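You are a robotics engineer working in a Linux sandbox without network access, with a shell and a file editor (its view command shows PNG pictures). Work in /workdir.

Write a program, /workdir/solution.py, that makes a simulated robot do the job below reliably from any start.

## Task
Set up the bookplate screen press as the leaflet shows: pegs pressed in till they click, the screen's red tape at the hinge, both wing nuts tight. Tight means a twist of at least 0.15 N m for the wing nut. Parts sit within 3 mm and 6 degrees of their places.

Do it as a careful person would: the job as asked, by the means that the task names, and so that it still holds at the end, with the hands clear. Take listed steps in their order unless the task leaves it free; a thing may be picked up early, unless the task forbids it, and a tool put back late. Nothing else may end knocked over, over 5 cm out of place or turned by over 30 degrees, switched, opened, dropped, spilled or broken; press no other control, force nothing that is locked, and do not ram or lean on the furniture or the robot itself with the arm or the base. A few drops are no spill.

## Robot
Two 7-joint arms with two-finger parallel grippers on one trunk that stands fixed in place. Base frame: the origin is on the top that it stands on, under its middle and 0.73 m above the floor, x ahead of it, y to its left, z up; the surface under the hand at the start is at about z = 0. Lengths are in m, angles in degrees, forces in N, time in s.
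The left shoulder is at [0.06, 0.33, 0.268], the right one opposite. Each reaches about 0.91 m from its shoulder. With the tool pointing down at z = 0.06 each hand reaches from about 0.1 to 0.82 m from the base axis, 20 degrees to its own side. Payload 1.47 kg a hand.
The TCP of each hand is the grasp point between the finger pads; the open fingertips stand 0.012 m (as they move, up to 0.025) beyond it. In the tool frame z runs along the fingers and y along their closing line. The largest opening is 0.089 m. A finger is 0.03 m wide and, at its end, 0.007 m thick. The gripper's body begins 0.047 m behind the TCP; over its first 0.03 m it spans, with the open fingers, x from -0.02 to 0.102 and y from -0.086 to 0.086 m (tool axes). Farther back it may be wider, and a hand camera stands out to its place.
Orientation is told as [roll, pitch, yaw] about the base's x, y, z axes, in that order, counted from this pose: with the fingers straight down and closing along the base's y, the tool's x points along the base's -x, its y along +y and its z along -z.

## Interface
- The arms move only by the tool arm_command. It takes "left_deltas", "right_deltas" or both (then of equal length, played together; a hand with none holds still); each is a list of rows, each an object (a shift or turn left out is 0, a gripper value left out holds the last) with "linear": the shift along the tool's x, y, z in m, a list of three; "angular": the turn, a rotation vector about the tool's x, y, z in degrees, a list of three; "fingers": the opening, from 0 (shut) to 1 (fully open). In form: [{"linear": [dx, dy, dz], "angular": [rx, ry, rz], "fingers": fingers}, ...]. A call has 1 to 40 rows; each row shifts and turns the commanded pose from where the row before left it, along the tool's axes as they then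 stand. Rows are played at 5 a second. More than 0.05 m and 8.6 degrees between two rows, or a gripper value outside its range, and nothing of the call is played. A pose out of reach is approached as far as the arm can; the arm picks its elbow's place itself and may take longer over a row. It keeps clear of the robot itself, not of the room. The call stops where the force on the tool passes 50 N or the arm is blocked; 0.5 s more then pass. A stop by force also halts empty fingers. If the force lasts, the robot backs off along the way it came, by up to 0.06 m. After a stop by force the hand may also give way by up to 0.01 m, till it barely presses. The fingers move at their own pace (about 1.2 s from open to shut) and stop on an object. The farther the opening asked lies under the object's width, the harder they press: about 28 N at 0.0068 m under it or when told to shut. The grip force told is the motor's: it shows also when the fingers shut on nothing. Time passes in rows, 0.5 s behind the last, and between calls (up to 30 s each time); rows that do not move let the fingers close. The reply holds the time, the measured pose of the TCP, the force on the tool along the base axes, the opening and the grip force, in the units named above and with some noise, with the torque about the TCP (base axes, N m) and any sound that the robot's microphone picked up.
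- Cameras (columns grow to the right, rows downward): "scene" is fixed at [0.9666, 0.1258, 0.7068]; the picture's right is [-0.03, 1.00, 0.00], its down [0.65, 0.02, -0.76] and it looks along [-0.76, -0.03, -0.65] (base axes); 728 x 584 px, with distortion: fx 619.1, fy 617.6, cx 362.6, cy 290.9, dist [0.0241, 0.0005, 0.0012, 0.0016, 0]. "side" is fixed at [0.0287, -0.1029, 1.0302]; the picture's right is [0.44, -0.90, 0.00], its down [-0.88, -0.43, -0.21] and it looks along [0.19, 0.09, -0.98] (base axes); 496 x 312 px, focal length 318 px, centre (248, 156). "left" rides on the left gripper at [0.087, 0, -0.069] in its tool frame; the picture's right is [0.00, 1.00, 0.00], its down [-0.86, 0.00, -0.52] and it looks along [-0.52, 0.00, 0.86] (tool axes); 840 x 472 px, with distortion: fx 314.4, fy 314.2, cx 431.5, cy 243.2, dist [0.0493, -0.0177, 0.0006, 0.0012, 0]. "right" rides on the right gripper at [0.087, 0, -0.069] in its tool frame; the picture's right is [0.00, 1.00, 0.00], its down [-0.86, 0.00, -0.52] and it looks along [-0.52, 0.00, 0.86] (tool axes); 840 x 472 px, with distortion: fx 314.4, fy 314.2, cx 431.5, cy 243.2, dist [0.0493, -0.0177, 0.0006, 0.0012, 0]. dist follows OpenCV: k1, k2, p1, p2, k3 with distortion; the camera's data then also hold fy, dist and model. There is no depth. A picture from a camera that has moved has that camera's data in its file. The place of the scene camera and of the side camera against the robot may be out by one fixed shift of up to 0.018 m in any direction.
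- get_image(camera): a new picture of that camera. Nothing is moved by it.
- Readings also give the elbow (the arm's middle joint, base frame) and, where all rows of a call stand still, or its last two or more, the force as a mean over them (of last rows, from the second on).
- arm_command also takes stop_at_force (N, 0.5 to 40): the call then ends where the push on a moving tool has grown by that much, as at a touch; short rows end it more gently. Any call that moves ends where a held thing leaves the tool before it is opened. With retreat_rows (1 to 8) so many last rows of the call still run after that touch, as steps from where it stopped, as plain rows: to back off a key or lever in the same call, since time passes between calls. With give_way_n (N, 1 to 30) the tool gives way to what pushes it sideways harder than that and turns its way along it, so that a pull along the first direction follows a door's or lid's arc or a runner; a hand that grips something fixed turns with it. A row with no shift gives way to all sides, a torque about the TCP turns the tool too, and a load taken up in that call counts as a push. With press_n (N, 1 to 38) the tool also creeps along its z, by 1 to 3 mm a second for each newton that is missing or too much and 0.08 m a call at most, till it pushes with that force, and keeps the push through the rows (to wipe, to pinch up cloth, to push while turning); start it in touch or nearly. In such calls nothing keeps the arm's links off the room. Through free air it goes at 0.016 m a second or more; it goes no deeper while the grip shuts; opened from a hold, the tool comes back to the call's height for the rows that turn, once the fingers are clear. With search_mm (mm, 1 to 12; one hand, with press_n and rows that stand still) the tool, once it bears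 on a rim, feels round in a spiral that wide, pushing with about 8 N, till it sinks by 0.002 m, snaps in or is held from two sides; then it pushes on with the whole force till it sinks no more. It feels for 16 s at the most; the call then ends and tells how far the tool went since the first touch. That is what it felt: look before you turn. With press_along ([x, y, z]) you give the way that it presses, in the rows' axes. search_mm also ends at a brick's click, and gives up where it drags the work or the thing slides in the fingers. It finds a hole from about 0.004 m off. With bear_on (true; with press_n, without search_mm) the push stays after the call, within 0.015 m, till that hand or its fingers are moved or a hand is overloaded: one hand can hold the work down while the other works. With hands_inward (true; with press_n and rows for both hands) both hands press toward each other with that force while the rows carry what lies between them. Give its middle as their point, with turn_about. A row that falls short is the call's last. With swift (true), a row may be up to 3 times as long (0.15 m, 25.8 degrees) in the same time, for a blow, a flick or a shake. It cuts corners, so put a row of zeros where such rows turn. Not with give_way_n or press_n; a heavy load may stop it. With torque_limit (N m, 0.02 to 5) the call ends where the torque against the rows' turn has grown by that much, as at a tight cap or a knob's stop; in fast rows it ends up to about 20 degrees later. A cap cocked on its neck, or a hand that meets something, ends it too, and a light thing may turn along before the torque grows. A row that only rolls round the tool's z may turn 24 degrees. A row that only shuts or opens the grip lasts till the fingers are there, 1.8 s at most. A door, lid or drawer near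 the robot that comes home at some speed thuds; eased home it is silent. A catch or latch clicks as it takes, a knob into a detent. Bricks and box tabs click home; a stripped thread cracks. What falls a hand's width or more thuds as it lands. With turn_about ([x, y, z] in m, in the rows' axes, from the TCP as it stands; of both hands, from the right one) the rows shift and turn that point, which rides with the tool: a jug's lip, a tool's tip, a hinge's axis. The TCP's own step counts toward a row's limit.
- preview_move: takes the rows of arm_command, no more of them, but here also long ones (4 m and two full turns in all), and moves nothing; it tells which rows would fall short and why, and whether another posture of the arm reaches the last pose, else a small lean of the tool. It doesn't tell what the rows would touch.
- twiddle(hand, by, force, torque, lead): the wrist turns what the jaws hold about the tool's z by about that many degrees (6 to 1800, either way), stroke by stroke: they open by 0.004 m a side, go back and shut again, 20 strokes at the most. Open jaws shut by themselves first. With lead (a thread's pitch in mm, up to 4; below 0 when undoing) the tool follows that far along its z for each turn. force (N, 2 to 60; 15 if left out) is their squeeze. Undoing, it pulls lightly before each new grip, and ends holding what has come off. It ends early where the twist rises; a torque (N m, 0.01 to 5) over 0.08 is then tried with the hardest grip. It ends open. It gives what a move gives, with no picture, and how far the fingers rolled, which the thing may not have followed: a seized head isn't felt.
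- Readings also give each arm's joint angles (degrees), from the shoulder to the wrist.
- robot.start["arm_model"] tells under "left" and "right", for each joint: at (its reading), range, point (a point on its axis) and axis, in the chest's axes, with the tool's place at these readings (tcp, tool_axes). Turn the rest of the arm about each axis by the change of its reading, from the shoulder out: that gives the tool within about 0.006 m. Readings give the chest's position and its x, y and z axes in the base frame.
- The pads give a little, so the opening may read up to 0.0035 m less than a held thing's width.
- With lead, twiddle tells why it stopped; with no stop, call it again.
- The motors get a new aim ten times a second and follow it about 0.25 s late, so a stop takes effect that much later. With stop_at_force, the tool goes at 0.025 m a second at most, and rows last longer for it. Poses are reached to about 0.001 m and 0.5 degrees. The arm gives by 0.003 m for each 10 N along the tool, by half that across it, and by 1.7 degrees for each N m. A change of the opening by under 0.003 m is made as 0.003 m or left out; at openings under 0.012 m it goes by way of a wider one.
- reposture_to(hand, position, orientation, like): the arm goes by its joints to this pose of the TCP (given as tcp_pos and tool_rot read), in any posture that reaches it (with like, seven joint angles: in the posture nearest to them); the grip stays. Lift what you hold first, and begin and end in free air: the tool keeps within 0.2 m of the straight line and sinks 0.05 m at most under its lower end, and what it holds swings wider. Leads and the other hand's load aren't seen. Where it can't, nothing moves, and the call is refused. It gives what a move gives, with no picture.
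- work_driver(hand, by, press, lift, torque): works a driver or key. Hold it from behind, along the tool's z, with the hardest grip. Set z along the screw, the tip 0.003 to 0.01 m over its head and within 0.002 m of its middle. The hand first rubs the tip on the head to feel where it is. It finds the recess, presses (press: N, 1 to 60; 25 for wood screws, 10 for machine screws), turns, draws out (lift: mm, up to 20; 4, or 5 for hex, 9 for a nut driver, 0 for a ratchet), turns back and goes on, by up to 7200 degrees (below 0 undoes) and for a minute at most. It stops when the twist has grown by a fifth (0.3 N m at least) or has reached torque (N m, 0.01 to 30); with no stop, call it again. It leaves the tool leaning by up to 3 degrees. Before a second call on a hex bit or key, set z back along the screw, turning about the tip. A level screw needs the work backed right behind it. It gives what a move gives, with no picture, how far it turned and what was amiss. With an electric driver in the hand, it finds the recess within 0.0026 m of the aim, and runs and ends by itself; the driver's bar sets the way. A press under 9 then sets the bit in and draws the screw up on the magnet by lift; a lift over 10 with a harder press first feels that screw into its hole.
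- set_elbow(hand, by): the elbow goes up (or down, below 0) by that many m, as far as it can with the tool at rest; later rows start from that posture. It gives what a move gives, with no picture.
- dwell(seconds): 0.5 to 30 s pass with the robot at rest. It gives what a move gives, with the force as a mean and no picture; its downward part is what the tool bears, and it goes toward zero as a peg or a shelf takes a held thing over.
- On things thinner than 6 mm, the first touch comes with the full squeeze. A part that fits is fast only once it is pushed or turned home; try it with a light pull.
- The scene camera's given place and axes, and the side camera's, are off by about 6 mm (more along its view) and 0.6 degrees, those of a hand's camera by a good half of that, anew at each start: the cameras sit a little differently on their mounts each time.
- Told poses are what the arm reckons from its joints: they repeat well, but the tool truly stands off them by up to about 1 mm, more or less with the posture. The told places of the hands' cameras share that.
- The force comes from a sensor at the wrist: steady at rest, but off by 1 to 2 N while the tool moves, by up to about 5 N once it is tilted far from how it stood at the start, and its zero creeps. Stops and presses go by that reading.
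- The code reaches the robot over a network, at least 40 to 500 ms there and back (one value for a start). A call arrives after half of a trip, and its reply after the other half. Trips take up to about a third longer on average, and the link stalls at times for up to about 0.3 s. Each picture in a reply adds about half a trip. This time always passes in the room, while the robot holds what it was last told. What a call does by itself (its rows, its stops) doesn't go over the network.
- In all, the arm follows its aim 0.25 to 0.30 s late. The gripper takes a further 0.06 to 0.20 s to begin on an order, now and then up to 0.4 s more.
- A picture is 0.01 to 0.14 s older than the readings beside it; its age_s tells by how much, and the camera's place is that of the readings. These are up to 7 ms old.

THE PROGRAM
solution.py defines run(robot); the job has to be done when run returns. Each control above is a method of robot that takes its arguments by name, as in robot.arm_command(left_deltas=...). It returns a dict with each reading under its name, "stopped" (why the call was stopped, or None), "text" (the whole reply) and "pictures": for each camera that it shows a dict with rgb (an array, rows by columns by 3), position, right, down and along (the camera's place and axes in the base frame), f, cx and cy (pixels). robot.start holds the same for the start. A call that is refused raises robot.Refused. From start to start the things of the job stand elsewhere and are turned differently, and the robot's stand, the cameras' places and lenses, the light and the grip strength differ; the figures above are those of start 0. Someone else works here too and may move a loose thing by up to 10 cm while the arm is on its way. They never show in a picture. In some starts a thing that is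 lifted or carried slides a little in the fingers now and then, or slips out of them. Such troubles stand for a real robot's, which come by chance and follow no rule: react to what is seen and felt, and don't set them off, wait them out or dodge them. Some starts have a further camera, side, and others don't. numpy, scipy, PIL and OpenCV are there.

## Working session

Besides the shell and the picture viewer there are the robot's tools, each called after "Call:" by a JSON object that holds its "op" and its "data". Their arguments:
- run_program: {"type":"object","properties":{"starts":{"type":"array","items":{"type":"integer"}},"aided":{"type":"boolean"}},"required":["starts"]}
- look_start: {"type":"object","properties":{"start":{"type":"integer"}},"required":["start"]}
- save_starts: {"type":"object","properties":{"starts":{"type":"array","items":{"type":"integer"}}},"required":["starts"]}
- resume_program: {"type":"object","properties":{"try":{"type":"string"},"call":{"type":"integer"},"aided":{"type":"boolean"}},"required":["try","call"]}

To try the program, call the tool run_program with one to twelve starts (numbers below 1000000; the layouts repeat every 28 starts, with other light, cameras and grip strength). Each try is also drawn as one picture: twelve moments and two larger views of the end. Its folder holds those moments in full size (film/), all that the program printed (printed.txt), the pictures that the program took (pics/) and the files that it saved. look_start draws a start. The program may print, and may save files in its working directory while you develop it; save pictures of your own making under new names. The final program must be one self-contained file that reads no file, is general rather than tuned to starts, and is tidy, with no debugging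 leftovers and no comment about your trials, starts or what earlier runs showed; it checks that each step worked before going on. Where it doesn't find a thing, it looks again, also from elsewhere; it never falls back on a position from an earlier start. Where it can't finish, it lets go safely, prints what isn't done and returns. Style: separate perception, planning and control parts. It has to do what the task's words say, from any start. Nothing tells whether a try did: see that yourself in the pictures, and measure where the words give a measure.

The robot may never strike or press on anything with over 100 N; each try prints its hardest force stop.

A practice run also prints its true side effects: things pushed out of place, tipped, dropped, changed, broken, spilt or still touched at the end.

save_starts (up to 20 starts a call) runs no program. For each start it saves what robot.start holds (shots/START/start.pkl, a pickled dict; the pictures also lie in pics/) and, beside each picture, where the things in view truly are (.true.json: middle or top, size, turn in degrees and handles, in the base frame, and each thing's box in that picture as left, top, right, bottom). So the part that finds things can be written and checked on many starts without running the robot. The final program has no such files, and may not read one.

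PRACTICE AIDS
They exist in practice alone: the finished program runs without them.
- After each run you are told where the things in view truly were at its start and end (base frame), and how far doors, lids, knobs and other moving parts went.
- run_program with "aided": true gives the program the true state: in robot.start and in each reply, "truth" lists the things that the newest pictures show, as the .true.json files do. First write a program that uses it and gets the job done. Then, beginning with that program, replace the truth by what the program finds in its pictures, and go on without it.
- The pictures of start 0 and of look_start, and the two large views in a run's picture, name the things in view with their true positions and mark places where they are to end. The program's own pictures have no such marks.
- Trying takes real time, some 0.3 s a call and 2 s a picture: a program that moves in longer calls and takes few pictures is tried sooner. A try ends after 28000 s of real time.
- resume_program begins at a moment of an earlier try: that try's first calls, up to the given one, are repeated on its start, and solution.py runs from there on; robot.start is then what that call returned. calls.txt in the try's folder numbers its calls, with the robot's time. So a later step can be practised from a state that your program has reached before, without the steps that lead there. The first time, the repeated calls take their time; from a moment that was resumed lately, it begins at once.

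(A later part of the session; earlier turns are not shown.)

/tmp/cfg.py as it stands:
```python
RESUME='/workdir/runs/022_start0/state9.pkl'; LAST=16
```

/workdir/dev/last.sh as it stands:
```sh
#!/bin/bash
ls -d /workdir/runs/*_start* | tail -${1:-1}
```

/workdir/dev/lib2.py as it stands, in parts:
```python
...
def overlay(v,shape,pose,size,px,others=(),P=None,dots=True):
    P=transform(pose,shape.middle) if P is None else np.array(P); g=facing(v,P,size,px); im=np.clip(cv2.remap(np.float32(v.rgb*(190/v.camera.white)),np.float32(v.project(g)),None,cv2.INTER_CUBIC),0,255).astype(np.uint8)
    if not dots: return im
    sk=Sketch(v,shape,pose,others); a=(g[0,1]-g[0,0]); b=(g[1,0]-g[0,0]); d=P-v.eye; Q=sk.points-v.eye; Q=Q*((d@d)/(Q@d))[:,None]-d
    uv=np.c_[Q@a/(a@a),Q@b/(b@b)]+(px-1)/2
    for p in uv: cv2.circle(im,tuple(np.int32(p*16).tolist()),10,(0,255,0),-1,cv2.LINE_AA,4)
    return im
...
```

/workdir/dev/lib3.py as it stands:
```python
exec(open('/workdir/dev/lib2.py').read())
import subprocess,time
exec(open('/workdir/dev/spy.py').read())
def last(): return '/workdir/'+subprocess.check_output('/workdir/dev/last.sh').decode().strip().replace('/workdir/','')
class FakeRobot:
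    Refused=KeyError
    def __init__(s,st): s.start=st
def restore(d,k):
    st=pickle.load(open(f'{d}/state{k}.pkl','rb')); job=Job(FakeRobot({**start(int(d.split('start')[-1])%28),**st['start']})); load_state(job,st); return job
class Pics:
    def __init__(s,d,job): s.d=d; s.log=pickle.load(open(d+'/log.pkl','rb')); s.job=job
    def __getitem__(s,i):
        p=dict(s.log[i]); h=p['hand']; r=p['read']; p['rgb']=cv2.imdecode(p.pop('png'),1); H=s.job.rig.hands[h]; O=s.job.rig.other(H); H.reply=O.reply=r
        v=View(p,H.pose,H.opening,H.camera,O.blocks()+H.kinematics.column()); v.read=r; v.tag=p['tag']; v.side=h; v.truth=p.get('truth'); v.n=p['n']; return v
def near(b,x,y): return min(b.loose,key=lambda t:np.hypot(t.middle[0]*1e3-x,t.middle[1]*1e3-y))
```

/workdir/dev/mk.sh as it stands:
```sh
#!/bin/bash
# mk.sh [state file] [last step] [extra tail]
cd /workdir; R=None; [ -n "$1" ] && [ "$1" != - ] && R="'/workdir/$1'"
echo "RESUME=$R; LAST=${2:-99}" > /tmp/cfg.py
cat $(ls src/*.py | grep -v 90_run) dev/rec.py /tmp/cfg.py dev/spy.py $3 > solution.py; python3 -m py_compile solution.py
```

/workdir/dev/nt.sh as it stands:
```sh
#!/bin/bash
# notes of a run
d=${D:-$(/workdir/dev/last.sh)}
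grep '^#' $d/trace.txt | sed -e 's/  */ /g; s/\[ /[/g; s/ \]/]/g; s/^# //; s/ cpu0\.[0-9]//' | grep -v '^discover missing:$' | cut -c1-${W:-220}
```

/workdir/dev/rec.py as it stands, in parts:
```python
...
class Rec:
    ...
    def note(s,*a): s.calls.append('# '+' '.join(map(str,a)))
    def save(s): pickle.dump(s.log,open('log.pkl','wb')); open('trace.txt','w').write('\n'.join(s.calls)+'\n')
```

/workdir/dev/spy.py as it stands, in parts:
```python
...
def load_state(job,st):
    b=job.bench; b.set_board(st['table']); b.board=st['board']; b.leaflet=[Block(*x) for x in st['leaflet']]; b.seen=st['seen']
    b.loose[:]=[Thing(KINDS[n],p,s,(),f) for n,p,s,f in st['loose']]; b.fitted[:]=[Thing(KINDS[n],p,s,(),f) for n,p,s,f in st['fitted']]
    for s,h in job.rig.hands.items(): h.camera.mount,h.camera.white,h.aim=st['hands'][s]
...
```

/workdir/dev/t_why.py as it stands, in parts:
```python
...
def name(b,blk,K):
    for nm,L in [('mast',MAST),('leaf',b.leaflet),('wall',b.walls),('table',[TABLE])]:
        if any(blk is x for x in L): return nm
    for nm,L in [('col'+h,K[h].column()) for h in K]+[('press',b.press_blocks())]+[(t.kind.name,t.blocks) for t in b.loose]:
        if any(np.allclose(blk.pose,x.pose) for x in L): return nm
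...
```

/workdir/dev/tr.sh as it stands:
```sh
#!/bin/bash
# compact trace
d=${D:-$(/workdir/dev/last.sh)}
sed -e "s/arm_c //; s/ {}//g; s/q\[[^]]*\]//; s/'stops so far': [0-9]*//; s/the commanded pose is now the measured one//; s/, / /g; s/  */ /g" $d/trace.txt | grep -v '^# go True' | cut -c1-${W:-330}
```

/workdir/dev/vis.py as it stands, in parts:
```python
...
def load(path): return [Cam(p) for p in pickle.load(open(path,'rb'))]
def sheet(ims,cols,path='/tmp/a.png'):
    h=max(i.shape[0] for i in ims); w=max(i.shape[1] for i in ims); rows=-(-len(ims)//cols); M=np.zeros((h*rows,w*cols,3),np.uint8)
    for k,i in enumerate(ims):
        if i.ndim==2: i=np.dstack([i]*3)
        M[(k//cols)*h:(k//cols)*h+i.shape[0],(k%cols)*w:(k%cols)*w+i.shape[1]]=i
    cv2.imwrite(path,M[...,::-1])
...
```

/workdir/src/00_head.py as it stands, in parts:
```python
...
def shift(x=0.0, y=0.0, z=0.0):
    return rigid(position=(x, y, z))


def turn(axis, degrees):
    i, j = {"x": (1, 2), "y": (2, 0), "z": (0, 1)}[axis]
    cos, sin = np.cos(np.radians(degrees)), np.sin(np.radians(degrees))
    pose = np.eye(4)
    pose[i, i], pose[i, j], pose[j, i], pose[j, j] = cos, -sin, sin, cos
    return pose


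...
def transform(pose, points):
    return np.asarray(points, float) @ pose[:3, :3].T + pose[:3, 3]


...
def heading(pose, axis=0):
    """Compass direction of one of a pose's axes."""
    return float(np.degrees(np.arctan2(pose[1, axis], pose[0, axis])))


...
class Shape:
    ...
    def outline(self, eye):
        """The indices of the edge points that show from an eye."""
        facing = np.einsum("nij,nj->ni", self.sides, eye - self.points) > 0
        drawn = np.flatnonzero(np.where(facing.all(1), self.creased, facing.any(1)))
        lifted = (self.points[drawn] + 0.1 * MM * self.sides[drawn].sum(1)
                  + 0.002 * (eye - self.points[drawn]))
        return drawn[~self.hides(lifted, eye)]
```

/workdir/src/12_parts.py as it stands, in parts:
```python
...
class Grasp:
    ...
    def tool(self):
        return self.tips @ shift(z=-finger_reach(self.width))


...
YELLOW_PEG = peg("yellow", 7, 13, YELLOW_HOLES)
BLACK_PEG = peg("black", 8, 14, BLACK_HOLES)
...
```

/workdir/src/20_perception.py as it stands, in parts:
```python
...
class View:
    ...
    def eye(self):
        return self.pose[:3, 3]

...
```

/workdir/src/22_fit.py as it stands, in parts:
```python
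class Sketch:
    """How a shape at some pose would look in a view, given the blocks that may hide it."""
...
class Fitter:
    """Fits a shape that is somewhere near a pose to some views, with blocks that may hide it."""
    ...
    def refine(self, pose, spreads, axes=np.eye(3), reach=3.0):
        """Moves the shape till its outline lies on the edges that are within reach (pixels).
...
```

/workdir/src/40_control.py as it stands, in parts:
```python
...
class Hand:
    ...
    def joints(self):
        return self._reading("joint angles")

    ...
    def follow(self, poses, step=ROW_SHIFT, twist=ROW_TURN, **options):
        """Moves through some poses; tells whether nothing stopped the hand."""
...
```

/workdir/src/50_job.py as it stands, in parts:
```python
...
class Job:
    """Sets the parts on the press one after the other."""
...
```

```bash
cd /workdir && dev/nt.sh; W=200 dev/tr.sh | awk '/STEP 13/,/STEP 14/' | (head -22; echo ...; tail -22)
```

```text
STEP 10 spacer 1
PICK spacer [498.4 -184. 4.7] left cost0.0 slant0 open30
remeasure spacer True [-0.1 0.6 0.4][-0. -0.1 -0.1] sc1.36>1.40 TRUE d[-0.7 0.6 0.1] y-28.0 t0
fit_load spacer (False,) [0.1 -0. -0.1][0. -0. 0.] TRUE d[-0.2 -0.6 0.3] y151.0 t0
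measure_board [-0.4 0.2 0.3][-0. 0. 0.2] [456.4 130. 0.3] h0.2 s0.0 e0.71
lower limit5.0 above0.7 off[1.4 -0.2] F[-2.3 0.1 6.8] click0
STATE 10 call 705
STEP 11 spacer 2
PICK spacer [193.2 81.6 4.5] right cost0.0 slant0 open30
remeasure spacer True [0.3 -0.3 0.3][-0.1 -0.1 0.] sc1.41>1.41 TRUE d[-0.5 0.3 -0.2] y175.0 t0
fit_load spacer (False,) [0.1 0.2 0.7][-0. -0.1 0.] TRUE d[0.8 0.1 1.] y10.0 t0
measure_board [0.1 -0. 0.2][-0. 0. -0.2] [456.5 129.9 0.2] h-0.0 s0.0 e0.70
lower limit5.0 above1.1 off[0.5 0.4] F[-0.6 -0.3 6.4] click0
STATE 11 call 750
STEP 12 wing nut 1
PICK wing nut [483. -32.7 9.1] left cost0.3 slant0 open28
remeasure wing nut True [0.1 -0.1 0.8][0. -0.2 1.7] sc0.87>0.96 TRUE d[0. 0.2 -0.1] y-74.0 t0
fit_load wing nut (False,) [0. -0.1 1.1][0. 0.2 -0.2] TRUE d[-0.2 -0.2 0.5] y88.0 t0
measure_board [-0.1 -0.1 0.5][-0. 0. 0.2] [456.4 129.9 0.5] h0.1 s0.1 e0.70
lower limit5.0 above6.6 off[-0. 0.1] F[-0.2 0.8 6.5] click0
STATE 12 call 792
STEP 13 tightening wing nut 1
STATE 13 call 865
STEP 14 wing nut 2
PICK wing nut [404.7 -155.8 7.2] left cost0.6 slant0 open50
remeasure wing nut True [-0.8 -0.1 -1.][-0.1 2.4 -0.] sc0.98>1.00 TRUE d[0.5 0.9 0.1] y-163.0 t90
HANDOVER
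fit_load wing nut () [0.4 0.3 0.4][-0.2 -0.3 -0.1] TRUE d[0.2 0.9 0.3] y68.0 t48
fit_offered [0.3 0.2 0.9][0.1 0.1 -0.5] TRUE d[0.8 -0.6 0.9] y67.0 t48
fit_offered [1.2 -0.5 1.9][-0. 0. -0.4] TRUE d[2.3 -2.3 1.3] y67.0 t48
fit_offered [-0.3 -0.2 -0.8][-0.4 -4.3 1.9] TRUE d[1.1 -1.8 1.1] y67.0 t48
fit_load wing nut (False,) [0.2 -0.3 -1.][0. 0.3 -0.2] TRUE d[-0.4 0.6 0.6] y-91.0 t2
measure_board [0.1 0.5 -0.][0. -0. -0.1] [456.5 130.4 -0.] h0.0 s0.0 e0.70
lower limit5.0 above7.3 off[-0.4 0.1] F[-0.7 -0.3 6.9] click0
STATE 14 call 921
STEP 15 tightening wing nut 2
STATE 15 call 1010
STEP 16 squeegee
PICK squeegee [383.6 -69.6 25.8] left cost0.0 slant0 open30
remeasure squeegee True [0.7 -0.4 1.5][2.3 -0.6 -179.9] sc1.22>1.12 TRUE d[-0.4 0.2 1.3] y-94.0 t0
fit_load squeegee (False,) [0.1 -0. -0.3][-0.1 -0.6 0.2] TRUE d[0.2 0. 0.7] y90.0 t1
measure_board [-0.1 -1. 0.2][-0. 0. -0.2] [456.4 129.4 0.2] h-0.2 s0.0 e0.74
lower limit5.0 above0.8 off[0.3 -0.1] F[0.4 0.4 7.3] click0
STATE 16 call 1051
# STEP 13 tightening wing nut 1
793 1013.5 l 1 p[424.6 184.7 145. ] r[0.0 -0.1 -179.8] F[-0.2 -0.5 0.1] M[0.06 -0.03 0.0] w22.0/0.1 
794 1014.8 l 1 p[424.5 184.8 144.7] r[0.0 -0.1 -179.8] F[0.0 -0.3 0.3] M[0.03 0.0 0.0] w46.0/0.2 
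795 1015.9 dwell l 0 p[424.5 184.8 144.7] r[0.0 -0.1 -179.8] F[0.0 -0.3 0.3] M[0.04 0.0 0.0] w46.0/0.0 
796 PIC l #9
797 1018.2 l 8 {'stop_at_force': 8.0} p[424.6 185. 106.4] r[0.0 -0.2 -179.8] F[0.2 -0.5 0.2] M[0.06 0.02 0.0] w46.0/0.1 
798 1019.8 l 1 p[424.8 185.2 106.4] r[0.0 -0.2 -179.8] F[0.2 0.5 0.4] M[0.08 0.03 0.0] w14.1/27.9 
799 1020.6 l 1 p[424.8 185.2 106.4] r[0.0 -0.2 -179.8] F[-1.0 0.6 2.9] M[0.06 0.03 0.0] w14.1/27.9 
800 1023.2 l 10 {'torque_limit': 0.3} p[424.5 185.1 106.1] r[0.0 0.2 68.3] F[-1.0 -0.1 3.2] M[0.06 0.04 0.01] w14.1/27.7 
801 1024.0 l 1 p[424.5 185.1 106.1] r[-0.1 0.2 68.4] F[0.2 -0.5 0.7] M[0.05 0.01 -0.02] w14.1/27.7 
802 1025.3 l 1 p[424.5 185.1 106. ] r[-0.1 0.2 68.5] F[0.0 -0.5 0.4] M[0.06 0.01 -0.01] w46.0/0.1 
803 1027.6 l 8 p[423.8 185. 106.3] r[0.3 -0.1 -111.6] F[0.1 -0.6 0.4] M[0.07 0.02 -0.02] w46.0/0.1 
804 1029.2 l 1 p[424.2 185. 105.8] r[0.3 -0.1 -111.7] F[0.6 -0.9 0.4] M[0.08 0.01 0.0] w14.1/27.9 
805 1030.0 l 1 p[424.2 184.9 105.8] r[0.3 -0.1 -111.7] F[-0.9 -0.4 3.1] M[0.1 0.02 0.0] w14.1/28.2 
806 1033.7 l 16 {'torque_limit': 0.3} p[424.6 185.4 105.3] r[-0.1 0.2 68.3] F[0.7 -0.8 0.7] M[0.12 0.02 -0.01] w14.1/28.2 
807 1035.1 l 1 p[424.6 185.3 105.2] r[-0.1 0.2 68.4] F[0.2 -1.0 0.3] M[0.14 0.03 0.01] w46.0/0.0 
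808 1037.3 l 8 p[424.7 184.7 105. ] r[0.1 -0.1 -111.5] F[0.1 -0.7 0.4] M[0.09 0.01 0.0] w46.0/0.0 
809 1038.9 l 1 p[424.5 184.8 105. ] r[0.1 -0.1 -111.6] F[-0.5 -0.3 0.5] M[0.08 0.02 0.0] w14.1/28.2 
810 1042.8 l 16 {'torque_limit': 0.3} p[424.7 185.2 104.3] r[-0.2 0.2 68.2] F[0.1 -0.4 0.9] M[0.1 0.04 0.0] w14.1/28.1 
811 1044.2 l 1 p[424.8 185.2 104.2] r[-0.1 0.2 68.3] F[0.2 -0.6 0.5] M[0.07 0.03 0.01] w46.0/0.1 
812 1046.3 l 8 p[424.8 185.3 104.9] r[0.0 -0.2 -111.4] F[0.0 -0.4 0.2] M[0.04 0.0 -0.01] w46.0/0.1 
813 1047.9 l 1 p[424.8 185.4 104.9] r[0.0 -0.2 -111.5] F[0.0 -0.2 0.5] M[0.03 0.03 -0.01] w14.1/28.3 
...
846 1117.9 l 8 p[424.8 185.4 103. ] r[0.1 -0.1 -111.6] F[-0.1 -0.8 0.4] M[0.1 -0.01 0.0] w46.0/0.0 
847 1119.5 l 1 p[424.6 185.4 102.9] r[0.1 -0.1 -111.6] F[-0.4 -0.7 0.6] M[0.11 0.01 0.01] w14.1/27.3 
848 1123.3 l 16 {'torque_limit': 0.3} p[424.3 184.7 102.3] r[-0.2 0.1 68.1] F[-0.1 -3.9 0.4] M[0.1 0.03 0.01] w14.1/28.1 
849 1124.1 l 1 p[424.4 184.7 102.3] r[-0.1 0.1 68.3] F[-0.5 1.0 1.1] M[0.1 -0.02 0.0] w14.1/28.0 
850 1125.5 l 1 p[424.6 183.7 102.4] r[-0.1 0.1 68.3] F[-0.2 -0.6 0.3] M[0.08 -0.04 -0.01] w46.0/0.0 
851 1127.7 l 8 p[425.1 184.5 102.2] r[0.2 -0.2 -111.6] F[0.0 -0.6 0.5] M[0.08 0.01 0.0] w46.0/0.1 
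852 1129.5 l 1 p[424.6 184.9 101.8] r[0.0 -0.2 -111.5] F[-2.4 0.4 0.5] M[0.09 0.04 -0.01] w14.1/27.7 
853 1130.2 l 1 p[424.6 184.9 101.8] r[0.1 -0.2 -111.5] F[2.4 -0.5 0.3] M[0.13 0.07 -0.02] w14.1/27.9 
854 1131.0 l 1 p[424.6 184.9 101.8] r[0.1 -0.2 -111.5] F[0.3 -0.5 0.3] M[0.1 0.02 0.01] w14.1/27.9 
855 1134.8 l 16 {'torque_limit': 0.3} p[424.8 185.4 101.3] r[0.0 0.0 68.0] F[-1.1 2.2 1.0] M[0.07 -0.06 0.0] w14.1/27.6 
856 1135.6 l 1 p[424.8 185.4 101.3] r[0.0 0.0 68.1] F[-0.5 -0.1 0.2] M[0.09 -0.06 -0.02] w14.1/27.9 
857 1137.0 l 1 p[424.8 185.4 101.3] r[0.0 0.0 68.2] F[-0.2 -0.6 0.3] M[0.08 -0.03 -0.01] w46.0/0.0 
858 1139.1 l 8 p[424.4 185.2 102. ] r[0.1 -0.1 -111.6] F[0.1 -0.6 0.3] M[0.07 0.03 -0.01] w46.0/0.1 
859 1140.7 l 1 p[424.7 185.4 101.8] r[0.1 -0.1 -111.6] F[1.2 -0.9 0.4] M[0.05 0.0 -0.01] w14.1/27.6 
860 1144.2 l 16 {'torque_limit': 0.3} p[425. 185. 101.6] r[0.1 -0.1 132.4] F[0.1 -1.1 0.2] M[0.09 -0.01 -0.14] w13.7/28.4 {'stopped': 'e grew by the amount asked; '}
861 1145.2 dwell l 0 p[425. 185. 101.6] r[0.0 -0.1 132.6] F[0.1 -1.3 0.3] M[0.12 -0.03 -0.07] w13.7/27.8 
862 1146.6 l 1 p[425. 185. 101.6] r[0.0 -0.1 132.6] F[0.0 -0.5 0.1] M[0.07 0.01 0.0] w45.6/0.0 
863 1147.7 l 2 p[424.4 185.2 146.7] r[0.0 -0.1 132.6] F[0.1 -0.4 0.1] M[0.03 0.01 -0.01] w45.6/0.0 
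864 1148.8 dwell l 0 p[424.7 185.1 146.6] r[0.0 -0.1 132.6] F[0.0 -0.6 0.4] M[0.06 0.0 -0.01] w45.6/0.1 
865 PIC l #10
# STATE 13 call 865
# STEP 14 wing nut 2
```

View /workdir/runs/023_start0/film.png

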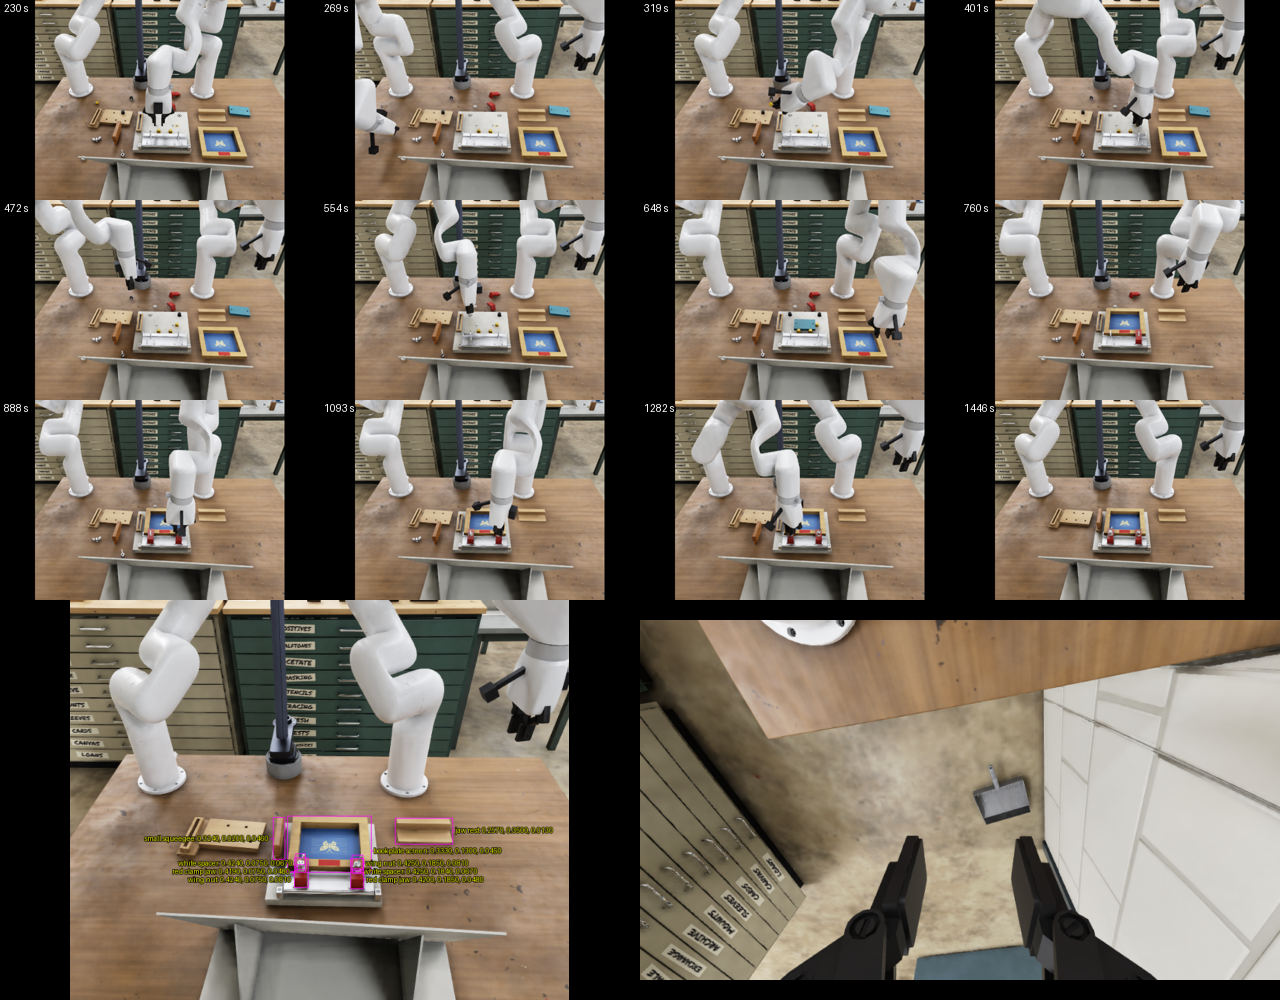

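```bash
cd /workdir
cat > /tmp/x1.py <<'EOF'
def run(robot):
    st=pickle.load(open('/workdir/runs/023_start0/state12.pkl','rb'))
    robot=Rec(robot); robot.start={**robot.start,**st['start']}; job=Job(robot); load_state(job,st)
    L=job.rig.hands['left']; L.aim=L.pose
    try:
        for k in range(70):
            L.follow([L.aim@turn('z',10 if k<6 else 4)])
            r=robot.r.dwell(seconds=0.5) if k%5==4 else L.reply
            T=[t for t in L.reply.get('truth') or [] if 'wing' in t['name']]
            if k%5==4: T=[t for t in robot.get_image(camera='left')['truth'] if 'wing' in t['name'] and t['centre'][2]>.05]
            robot.note(k,f'h{heading(L.pose):.1f} aim{heading(L.aim):.1f} M{L.twist:.2f} {r["left_moment"][2]} w{L.opening*1e3:.1f} F{L.force}',[(t['yaw'],t['centre'][2]) for t in T] if k%5==4 else '',L.reply.get('heard') or '',L.reply['stopped'] or '')
            if L.twist<-1.2 or L.reply['stopped'] or abs(L.joints[6])>165: break
    finally: robot.save()
EOF
dev/mk.sh - 9 /tmp/x1.py
```

```text
(no output)
```

Call:
{"op": "resume_program", "data": {"try": "023_start0", "call": 859, "aided": true}}

```text
start 0: the program ran to its end; ended at 1199 s after 77 calls; force stops 0; side effects: sp nut0 is still touched; picture: runs/024_start0/film.png
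truly, at the start (base frame, m): teal platen middle [0.218, 0.487, 0.006], turned -98.0 degrees; bookplate screen middle [0.411, 0.36, 0.01], turned -90.0 degrees; red clamp jaw middle [0.102, 0.18, 0.005], turned -146.0 degrees; white spacer middle [0.499, -0.184, 0.005], turned -28.0 degrees; red clamp jaw middle [0.19, 0.162, 0.005], turned -69.0 degrees; white spacer middle [0.194, 0.081, 0.005], turned 175.0 degrees; small squeegee middle [0.384, -0.07, 0.026], turned -94.0 degrees; yellow register peg middle [0.302, -0.049, 0.016], turned -95.0 degrees; yellow register peg middle [0.298, -0.093, 0.016], turned -95.0 degrees; yellow register peg middle [0.172, -0.217, 0.007], turned -94.0 degrees; black rest peg middle [0.254, -0.067, 0.016], turned -95.0 degrees; black rest peg middle [0.136, -0.044, 0.008], turned 10.0 degrees; wing nut middle [0.483, -0.033, 0.01], turned -74.0 degrees; wing nut middle [0.405, -0.156, 0.007], turned -163.0 degrees; hinge bar middle [0.427, 0.13, 0.034], turned to -0.0 degrees (shut 0.0, open 70.0); leaflet middle [0.625, 0.13, 0.133], turned -92.0 degrees
truly, at the end (base frame, m): bookplate screen middle [0.322, 0.13, 0.045], turned -91.0 degrees; red clamp jaw middle [0.408, 0.073, 0.049], turned -91.0 degrees; white spacer middle [0.414, 0.181, 0.067], turned 141.0 degrees; red clamp jaw middle [0.409, 0.183, 0.048], turned -92.0 degrees; white spacer middle [0.412, 0.073, 0.067], turned 9.0 degrees; small squeegee middle [0.384, -0.07, 0.026], turned -94.0 degrees; wing nut middle [0.414, 0.183, 0.081], turned -33.0 degrees; wing nut middle [0.405, -0.156, 0.007], turned -163.0 degrees; hinge bar middle [0.415, 0.128, 0.034], turned to 0.2 degrees (shut 0.0, open 70.0); screen press board middle [0.344, 0.119, 0.02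], turned -91.0 degrees; leaflet middle [0.625, 0.13, 0.133], turned -92.0 degrees; jaw rest middle [0.257, 0.35, 0.013], turned -90.0 degrees; peg rack middle [0.288, -0.116, 0.011], turned -95.0 degrees
truly, parts that move: hinge bar turns from 0 (shut) to 70 (open) degrees: -0 at the start, -0 to 0.3 on the way, 0.2 at the end
```

```bash
cd /workdir && dev/nt.sh; grep "^860" runs/023_start0/trace.txt | cut -c1-400
```

```text
0 h58.3 aim58.4 M-0.02 -0.02 w14.1 F[0.4 -0.3 0.5] 
1 h48.2 aim48.4 M-0.03 -0.03 w14.1 F[0.5 -0.7 0.4] 
2 h38.1 aim38.4 M-0.02 -0.02 w14.1 F[0.1 -0.7 0.4] 
3 h28.3 aim28.4 M0.01 0.01 w14.1 F[-0.1 -0.8 0.1] 
4 h18.4 aim18.4 M0.03 0.0 w14.1 F[0.3 -0.6 0.4] [(105.0, 0.081)] 
5 h8.3 aim8.4 M0.06 0.06 w14.1 F[0. -0.4 0.5] 
6 h4.6 aim4.4 M0.04 0.04 w14.1 F[0.6 -0.3 0.6] 
7 h0.5 aim0.4 M0.08 0.08 w14.1 F[1. -0.5 0.4] 
8 h-3.5 aim-3.6 M0.06 0.06 w14.1 F[0.5 -0.3 0.5] 
9 h-7.7 aim-7.6 M0.05 0.02 w13.7 F[0.1 -0.3 0.4] [(91.0, 0.081)] 
10 h-11.6 aim-11.6 M0.03 0.03 w13.7 F[0.3 0.1 0.6] 
11 h-15.4 aim-15.6 M0.05 0.05 w13.7 F[0.4 -0.6 0.3] 
12 h-19.3 aim-19.6 M0.06 0.06 w13.3 F[0.4 -0.6 0.4] 
13 h-23.5 aim-23.6 M0.07 0.07 w13.3 F[-0.1 -0.7 0.4] 
14 h-27.4 aim-27.6 M0.13 0.04 w13.3 F[0.2 -0.7 0.6] [(79.0, 0.081)] 
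15 h-31.3 aim-31.6 M0.12 0.12 w13.3 F[-0.1 -0.9 0.6] 
16 h-35.4 aim-35.6 M0.13 0.13 w13.3 F[0.2 -1.1 0.1] 
17 h-39.4 aim-39.6 M0.18 0.18 w13.3 F[0.1 -1.1 0.4] 
18 h-43.1 aim-43.6 M0.22 0.22 w13.3 F[-0.1 -0.6 0.6] 
19 h-47.2 aim-47.6 M0.20 0.09 w13.3 F[-0.1 -1. 0.5] [(60.0, 0.081)] 
20 h-51.2 aim-51.6 M0.31 0.31 w13.3 F[-0.1 -1. 0.5] 
21 h-55.2 aim-55.6 M0.27 0.27 w13.7 F[-0.1 -0.7 0.6] 
22 h-58.8 aim-59.6 M0.35 0.35 w13.7 F[0.2 -0.9 0.5] 
23 h-62.9 aim-63.6 M0.44 0.44 w13.7 F[-0.2 -0.7 0.7] 
24 h-66.8 aim-67.6 M0.41 0.21 w13.7 F[-0.2 -0.8 0.1] [(41.0, 0.081)] 
25 h-70.6 aim-71.6 M0.38 0.38 w13.7 F[0. -0.9 0.7] 
26 h-74.8 aim-75.6 M0.45 0.45 w14.1 F[-0.2 -1. 0.3] 
27 h-78.6 aim-79.6 M0.50 0.5 w14.1 F[-0.6 -1.4 1.] 
28 h-82.5 aim-83.6 M0.57 0.57 w14.1 F[-0.3 -1.1 0.7] 
29 h-86.6 aim-87.6 M0.51 0.37 w14.1 F[-0.1 -1.4 0.6] [(22.0, 0.081)] 
30 h-90.3 aim-91.6 M0.61 0.61 w14.1 F[-0.4 -1.3 0.3] 
31 h-94.3 aim-95.6 M0.65 0.65 w14.1 F[-0.1 -1.7 0.1] 
32 h-98.2 aim-99.6 M0.69 0.69 w14.4 F[-0.3 -1. 0.5] 
33 h-102.3 aim-103.6 M0.75 0.75 w14.4 F[-0.3 -1.2 0.5] 
34 h-106.2 aim-107.6 M0.82 0.48 w14.4 F[-0.2 -1.2 0.5] [(3.0, 0.081)] 
35 h-109.9 aim-111.6 M0.88 0.88 w14.4 F[0.2 -0.8 0.5] 
36 h-114.0 aim-115.6 M0.87 0.87 w14.4 F[0.1 -1.7 0.3] 
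37 h-117.8 aim-119.6 M0.90 0.9 w14.4 F[0.1 -0.7 0.2] 
38 h-121.8 aim-123.6 M1.01 1.01 w14.8 F[0. -0.2 0.4] 
39 h-125.8 aim-127.6 M1.00 0.81 w14.8 F[-0.8 -1.1 0.6] [(-16.0, 0.081)] 
40 h-129.7 aim-131.6 M1.08 1.08 w14.8 F[-0.3 -0.8 0.2] 
41 h-133.6 aim-135.6 M1.15 1.15 w16.3 F[2.7 -1.2 0.3] 
42 h-137.3 aim-139.6 M1.10 1.1 w16.7 F[2.7 -1.7 0.3] 
43 h-142.1 aim-143.6 M0.86 0.86 w18.2 F[3. -0.9 0.1] 
44 h-145.8 aim-147.6 M0.89 0.85 w20.1 F[4.2 -1.4 0.6] [(-27.0, 0.081)] 
45 h-149.9 aim-151.6 M0.93 0.93 w21.3 F[5.5 0.6 0.2] 
46 h-153.8 aim-155.6 M0.89 0.89 w22.4 F[6.6 0.8 0.3] 
47 h-158.1 aim-159.6 M0.96 0.96 w23.9 F[8.6 0.4 0.3] 
48 h-162.0 aim-163.6 M0.91 0.91 w25.5 F[9. 0.2 0.3] 
49 h-165.9 aim-167.6 M0.87 0.81 w26.2 F[8.9 -0.5 0.3] [(-31.0, 0.081)] 
50 h-170.0 aim-171.6 M0.80 0.8 w27.4 F[8. -0.8 0.4] 
51 h-174.2 aim-175.6 M0.77 0.77 w28.1 F[10.3 -1.8 0.5] 
52 h-178.3 aim-179.6 M0.79 0.79 w29.3 F[8.2 -1.8 0.4] 
53 h177.7 aim176.4 M0.81 0.81 w30.0 F[9.7 -2.2 0.3] 
54 h173.2 aim172.4 M0.42 0.35 w23.6 F[7.8 0.8 0.2] [(-33.0, 0.081)] 
860 1144.2 arm_c l 16 {'torque_limit': 0.3} p[425.  185.  101.6] r[0.1, -0.1, 132.4] F[0.1, -1.1, 0.2] M[0.09, -0.01, -0.14] w13.7/28.4 q[ 12  -3  10 143   1  40 -26] {'stopped': 'e grew by the amount asked; the commanded pose is now the measured one'}
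```

```bash
cd /workdir
grep -n "PIC\|STEP\|fit_load\|forget\|HANDOVER\|PICK" runs/022_start0/trace.txt | cut -c1-70 | sed -e 's/^[0-9]*://' | tr '\n' ';' | sed -e 's/;# STEP/\n# STEP/g; s/  */ /g' | cut -c1-900; cat dev/vis.py | head -30
```

```text
# STEP 3 yellow peg 3;# PICK yellow peg [ 171.1 -216.8 6.9] right cost0.9 slant30 open2;180 PIC r #0;206 PIC r #1;# PICK yellow peg [ 378. -268.4 7. ] left cost0.0 slant0 open20;218 PIC l #2;# forget yellow peg [ 378. -268.4 7. ] cpu0.0;# PICK yellow peg [ 326.1 -255.1 7.1] left cost0.0 slant0 open20;222 PIC l #3;# HANDOVER;233 PIC l #4;# fit_load yellow peg () [ 0. -0.5 -0.1][0. 0. 0.] TRUE d[-0.2 0.;238 PIC r #5;241 PIC r #6;244 PIC r #7;260 PIC r #8;# fit_load yellow peg (False,) [-0.1 2.1 -1.7][10.3 -0. 0. ] TR;263 PIC r #9;# fit_load yellow peg (False,) [0.2 0.1 0.3][-0.2 0.1 -0. ] TRUE ;274 PIC r #10;# fit_load yellow peg (np.False_,) [ 0. -0. -0.1][-0.1 -0. -0. ;312 PIC r #11
# STEP 4 black peg 1;# PICK black peg [254.3 -67. 16. ] right cost0.1 slant0 open30;317 PIC r #12;329 PIC r #13;# fit_load black peg (False,) [ 0.3 -1.1 -0.1][-7.8 -2.1 0. ] TRU;332 PIC r #14;# fit_load black peg (False,) [0.3 0.1 0.1][-0.1 -0.1 0. ] TRUE d;341 PIC r #15;# fit_load black peg (np.False_,) [-0.4 0. 0.2][ 0. 0. -0.] TR;370 PIC r #16
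# STEP 5 black peg 2;# PICK black peg [136. -43.4 8.5] left cost0.1 slant0 open20;385 PIC l #17;# HANDOVER;396 PIC l #18;# fit_load black peg () [-0.1 0.2 0.2][0. 0. 0.] TRUE d[-0.6 -1.;401 PIC r #19;404 PIC r #20;407 PIC r #21;423 PIC r #22;# fit_load black peg (False,) [-0.1 -0.3 1. ][0. 0.1 0. ] TRUE d;450 PIC r #23
# STEP 6 platen;# PICK platen [217.9 487.1 6.3] left cost0.6 slant30 open72;464 PIC l #24;478 PIC l #25;# fit_load platen (False,) [-0. -0.1 0.5][-0.3 0.2 0. ] TRUE d;495 PIC l #26
# STEP 7 screen;# PICK screen [411.2 360.2 10.4] left cost0.1 slant0 open34;500 PIC l #27;510 PIC l #28;# fit_load screen (False,) [ 0.2 -0.1 0. ][-0.1 0. -0. ] TRUE d;525 PIC l #29
# STEP 8 jaw 1;# PICK jaw [189.3 162.6 4.9] right cost0.1 slant23 open38;539 PIC r #30;# forget jaw rest [256.8 350.8 13.3] cpu0.0;549 PIC r #31;# fit_load jaw (False,) [ 0. -0. 0.2][ 0.1 0.2 -0.1] TRUE d[-0;577 PIC r #32
# STEP 9 jaw 2;# PICK jaw [101.5 181. 5. ] left cost0.8 slant30 open38;593 PIC l #33;621 PIC l #34;# PICK jaw [154.4 -17. 5.4] left cost0.8 slant7 open38;624 PIC l #35;637 PIC l #36;# fit_load jaw (False,) [-0.1 -0.1 0.1][-0.1 -0.3 0. ] TRUE d[-0;665 PIC l #37;
import numpy as np, cv2, pickle
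from scipy.spatial.transform import Rotation as Rot
R0=np.diag([-1.,1,-1])
def rot(rpy): return Rot.from_euler('xyz',rpy,degrees=True).as_matrix()@R0
class Cam:
    def __init__(s,p,corr=None):
        s.p=p; s.rgb=p['rgb'] if 'rgb' in p else cv2.imdecode(p['png'],1)
        R=np.array([p['right'],p['down'],p['along']]).T; u,_,v=np.linalg.svd(R); s.R0=u@v; s.c0=np.array(p['position'])
        s.K=np.array([[p['f'],0,p['cx']],[0,p.get('fy',p['f']),p['cy']],[0,0,1]]); s.d=np.array(p.get('dist',[0]*5),float)
        s.set(np.zeros(6) if corr is None else corr)
        if 'read' in p:
            h=p['hand']; s.tp=np.array(p['read'][h+'_tcp_pos']); s.tR=rot(p['read'][h+'_tool_rot']); s.w=p['read'][h+'_grip_width']
    def set(s,corr):
        s.c=s.c0+s.R0@corr[:3]; s.R=s.R0@Rot.from_rotvec(corr[3:]).as_matrix()
    def proj(s,P):
        Q=(np.asarray(P,float)-s.c)@s.R; x=Q[...,0]/Q[...,2]; y=Q[...,1]/Q[...,2]; r=x*x+y*y; k1,k2,p1,p2,k3=s.d
        k=1+r*(k1+r*(k2+r*k3)); xd=x*k+2*p1*x*y+p2*(r+2*x*x); yd=y*k+p1*(r+2*y*y)+2*p2*x*y
        return np.stack([s.K[0,0]*xd+s.K[0,2],s.K[1,1]*yd+s.K[1,2]],-1)
    def ray(s,uv):
        n=cv2.undistortPoints(np.array(uv,float).reshape(-1,1,2),s.K,s.d).reshape(-1,2)
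        return np.c_[n,np.ones(len(n))]@s.R.T
    def hit(s,uv,z):
        d=s.ray(uv); return s.c+d*((z-s.c[2])/d[:,2])[:,None]
    def plane(s,o,a,b,n,m,res):
        i,j=np.mgrid[0:m,0:n]; P=np.array(o)+((j-(n-1)/2)*res)[...,None]*np.array(a)+((i-(m-1)/2)*res)[...,None]*np.array(b)
        uv=s.proj(P).astype(np.float32); return cv2.remap(s.rgb,uv[...,0],uv[...,1],cv2.INTER_CUBIC)
    def crop(s,P,size,px=300):
        d=np.array(P)-s.c; d/=np.linalg.norm(d); a=np.cross(d,[0,0,1.])
        a=a/np.linalg.norm(a) if np.linalg.norm(a)>0.1 else -s.R[:,0]; b=np.cross(d,a)
        return s.plane(P,a,b,px,px,size/px)
```

```bash
cd /workdir && cat > /tmp/v.py <<'EOF'
exec(open('/workdir/dev/lib3.py').read())
d='/workdir/runs/022_start0'; job=restore(d,3); P=Pics(d,job)
ims=[]
for i in (13,14,8,9,22,4,7,21):
    v=P[i]; C=transform(v.tool,(0,0,.016 if i not in(7,21) else .03))
    ims.append(overlay(v,BLACK_PEG.shape,np.eye(4),.05,300,P=C,dots=False))
sheet(ims,4) if 0 else cv2.imwrite('/tmp/a.png',np.vstack([np.hstack(ims[:4]),np.hstack(ims[4:])])[...,::-1])
EOF
python3 /tmp/v.py
```

```text
(no output)
```

View /tmp/a.png

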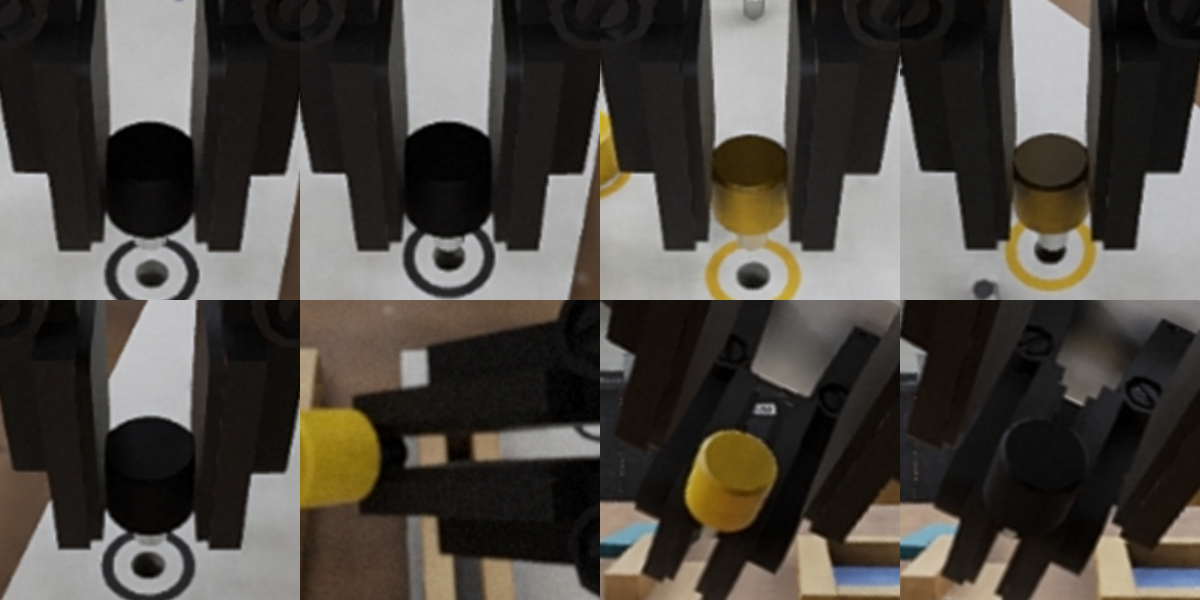

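```bash
cd /workdir && cat > /tmp/v.py <<'EOF'
exec(open('/workdir/dev/lib3.py').read())
d='/workdir/runs/022_start0'; job=restore(d,3); P=Pics(d,job)
np.set_printoptions(precision=2)
ims=[]
for i,K in ((13,BLACK_PEG),(8,YELLOW_PEG),(22,BLACK_PEG)):
    v=P[i]; key=K.name.split()[0]
    t=min([t for t in v.truth if key in t['name']],key=lambda t:np.linalg.norm(t['centre']-v.tool[:3,3]))
    ax=turn('z',heading(v.tool,1)-90); base=shift(*t['centre'])@ax@shift(*-K.shape.middle)
    F=Fitter(K.shape,base,[v]); row=[]
    for sw in range(-16,17,4):
        p=shift(*t['centre'])@ax@turn('y',sw)@shift(*-K.shape.middle)
        f=F.refine(p,(2,1,2,.3,.01,.01),ax[:3,:3]); row.append((sw,round(f.edge,2),round(f.paint,2),(ax[:3,:3].T@(transform(f.pose,K.shape.middle)-t['centre'])*1e3).round(1).tolist()))
        if sw in(-8,0,8): ims.append(overlay(v,K.shape,f.pose,.04,320,P=t['centre']))
    print(i,t['tilt'],row)
cv2.imwrite('/tmp/a.png',np.vstack([np.hstack(ims[k:k+3]) for k in(0,3,6)])[...,::-1])
EOF
python3 /tmp/v.py | sed 's/np.float64//g'
```

```text
13 1 [(-16, (0.71), (0.99), [-0.7, 0.2, 1.3]), (-12, (0.69), (0.97), [-0.1, 0.2, 0.3]), (-8, (0.74), (0.99), [0.7, 0.2, -0.8]), (-4, (0.52), (0.97), [0.5, 0.2, -1.1]), (0, (0.61), (0.95), [0.1, 0.2, -1.0]), (4, (0.55), (0.94), [0.2, 0.2, -1.3]), (8, (0.41), (0.93), [-0.6, 0.2, -0.8]), (12, (0.48), (0.94), [-1.4, 0.2, -0.2]), (16, (0.41), (0.98), [-1.3, 0.2, -0.3])]
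8 1 [(-16, (0.66), (0.29), [-0.3, -0.3, 2.3]), (-12, (0.74), (0.31), [0.7, -0.2, 0.9]), (-8, (0.63), (0.32), [0.6, -0.3, 0.4]), (-4, (0.53), (0.32), [1.0, -0.4, -0.3]), (0, (0.66), (0.26), [0.6, -0.4, -0.3]), (4, (0.54), (0.23), [1.1, -0.4, -1.0]), (8, (0.37), (0.21), [0.4, -0.4, -0.7]), (12, (0.37), (0.17), [-0.6, -0.5, 0.2]), (16, (0.43), (0.21), [-0.7, -0.5, 0.1])]
22 1 [(-16, (0.7), (0.98), [-0.9, 0.2, 2.0]), (-12, (0.7), (0.96), [-0.2, 0.2, 0.9]), (-8, (0.76), (0.99), [0.2, 0.2, 0.1]), (-4, (0.75), (0.98), [0.9, 0.2, -0.9]), (0, (0.74), (0.96), [-0.2, 0.2, -0.3]), (4, (0.54), (0.96), [-0.2, 0.1, -0.5]), (8, (0.42), (0.97), [-0.8, 0.2, -0.1]), (12, (0.38), (0.96), [-0.8, -0.2, -0.1]), (16, (0.2), (0.95), [-0.2, -0.4, -0.6])]
```

View /tmp/a.png

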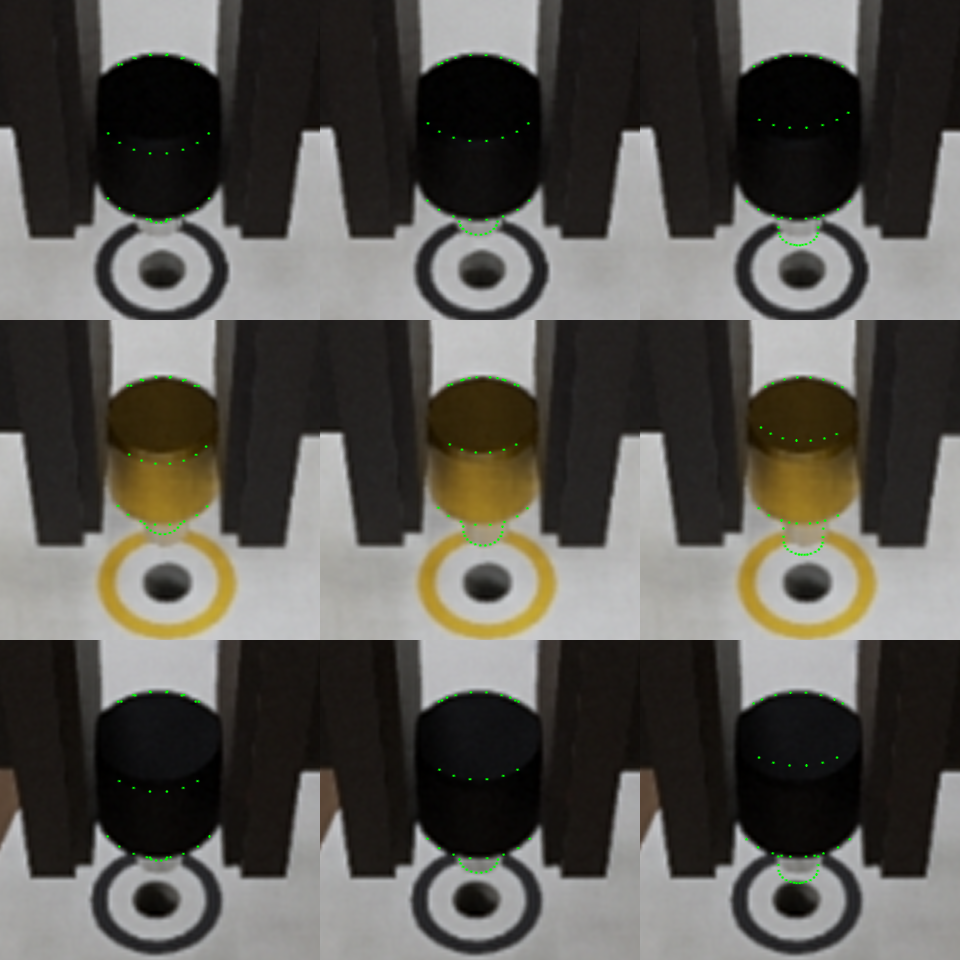

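```bash
cd /workdir && cat > /tmp/v.py <<'EOF'
exec(open('/workdir/dev/lib3.py').read())
S=BLACK_PEG.shape; np.set_printoptions(precision=2)
for th in (38,46,54):
    eye=.12*np.array([np.sin(np.radians(th)),0,np.cos(np.radians(th))])
    facing=np.einsum("nij,nj->ni",S.sides,eye-S.points)>0
    dr=np.flatnonzero(np.where(facing.all(1),S.creased,facing.any(1))); o=S.outline(eye)
    low=lambda k:[tuple((S.points[i]*1e3).round(1).tolist()) for i in k if -1e-4<S.points[i,2]<1e-3 and np.hypot(*S.points[i,:2])>.005 and S.points[i,1]>0]
    print(th,low(dr),'\n   ',low(o))
EOF
python3 /tmp/v.py
```

```text
38 [(7.9, 1.0, 0.7), (6.3, 4.8, 0.7), (7.3, 3.0, 0.7), (1.0, 7.9, 0.7), (4.8, 6.3, 0.7), (3.0, 7.3, 0.7)] 
    [(7.9, 1.0, 0.7), (6.3, 4.8, 0.7), (7.3, 3.0, 0.7), (1.0, 7.9, 0.7), (4.8, 6.3, 0.7), (3.0, 7.3, 0.7)]
46 [(7.9, 1.0, 0.7), (6.3, 4.8, 0.7), (7.3, 3.0, 0.7), (1.0, 7.9, 0.7), (4.8, 6.3, 0.7), (3.0, 7.3, 0.7)] 
    [(7.9, 1.0, 0.7), (6.3, 4.8, 0.7), (7.3, 3.0, 0.7), (1.0, 7.9, 0.7), (4.8, 6.3, 0.7), (3.0, 7.3, 0.7)]
54 [(7.2, 0.9, 0.0), (6.6, 3.8, 0.4), (6.3, 4.8, 0.7), (6.7, 2.8, 0.0), (1.0, 7.9, 0.7), (4.8, 6.3, 0.7), (3.0, 7.3, 0.7)] 
    [(7.2, 0.9, 0.0), (6.6, 3.8, 0.4), (6.3, 4.8, 0.7), (6.7, 2.8, 0.0), (1.0, 7.9, 0.7), (4.8, 6.3, 0.7), (3.0, 7.3, 0.7)]
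```

```bash
cd /workdir && cat > /tmp/v.py <<'EOF'
exec(open('/workdir/dev/lib3.py').read())
d='/workdir/runs/022_start0'; job=restore(d,3); P=Pics(d,job); K=BLACK_PEG; S=K.shape
v=P[13]; t=min([t for t in v.truth if 'black' in t['name']],key=lambda t:np.linalg.norm(t['centre']-v.tool[:3,3]))
ax=turn('z',heading(v.tool,1)-90); p=shift(*t['centre'])@ax@shift(*-K.shape.middle)
sk=Sketch(v,S,p); eye=sk.eye; print(eye*1e3)
facing=np.einsum("nij,nj->ni",S.sides,eye-S.points)>0
dr=np.flatnonzero(np.where(facing.all(1),S.creased,facing.any(1))); o=S.outline(eye)
low=lambda k:[tuple((S.points[i]*1e3).round(1).tolist()) for i in k if -1e-4<S.points[i,2]<1e-3 and np.hypot(*S.points[i,:2])>.005]
print(low(dr),low(o),low(sk.drawn),sep='\n')
EOF
python3 /tmp/v.py
```

```text
[-88.6  -0.1  99.9]
[(-4.8, -6.3, 0.7), (-3.0, -7.3, 0.7), (-1.0, -7.9, 0.7), (-7.9, 1.0, 0.7), (-7.3, 3.0, 0.7), (-6.3, 4.8, 0.7), (-1.0, 7.9, 0.7), (-7.9, -1.0, 0.7), (-4.8, 6.3, 0.7), (-3.0, 7.3, 0.7), (-6.3, -4.8, 0.7), (-7.3, -3.0, 0.7)]
[(-4.8, -6.3, 0.7), (-3.0, -7.3, 0.7), (-1.0, -7.9, 0.7), (-7.9, 1.0, 0.7), (-7.3, 3.0, 0.7), (-6.3, 4.8, 0.7), (-1.0, 7.9, 0.7), (-7.9, -1.0, 0.7), (-4.8, 6.3, 0.7), (-3.0, 7.3, 0.7), (-6.3, -4.8, 0.7), (-7.3, -3.0, 0.7)]
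[(-4.8, -6.3, 0.7), (-7.9, 1.0, 0.7), (-7.3, 3.0, 0.7), (-6.3, 4.8, 0.7), (-7.9, -1.0, 0.7), (-4.8, 6.3, 0.7), (-6.3, -4.8, 0.7), (-7.3, -3.0, 0.7)]
```

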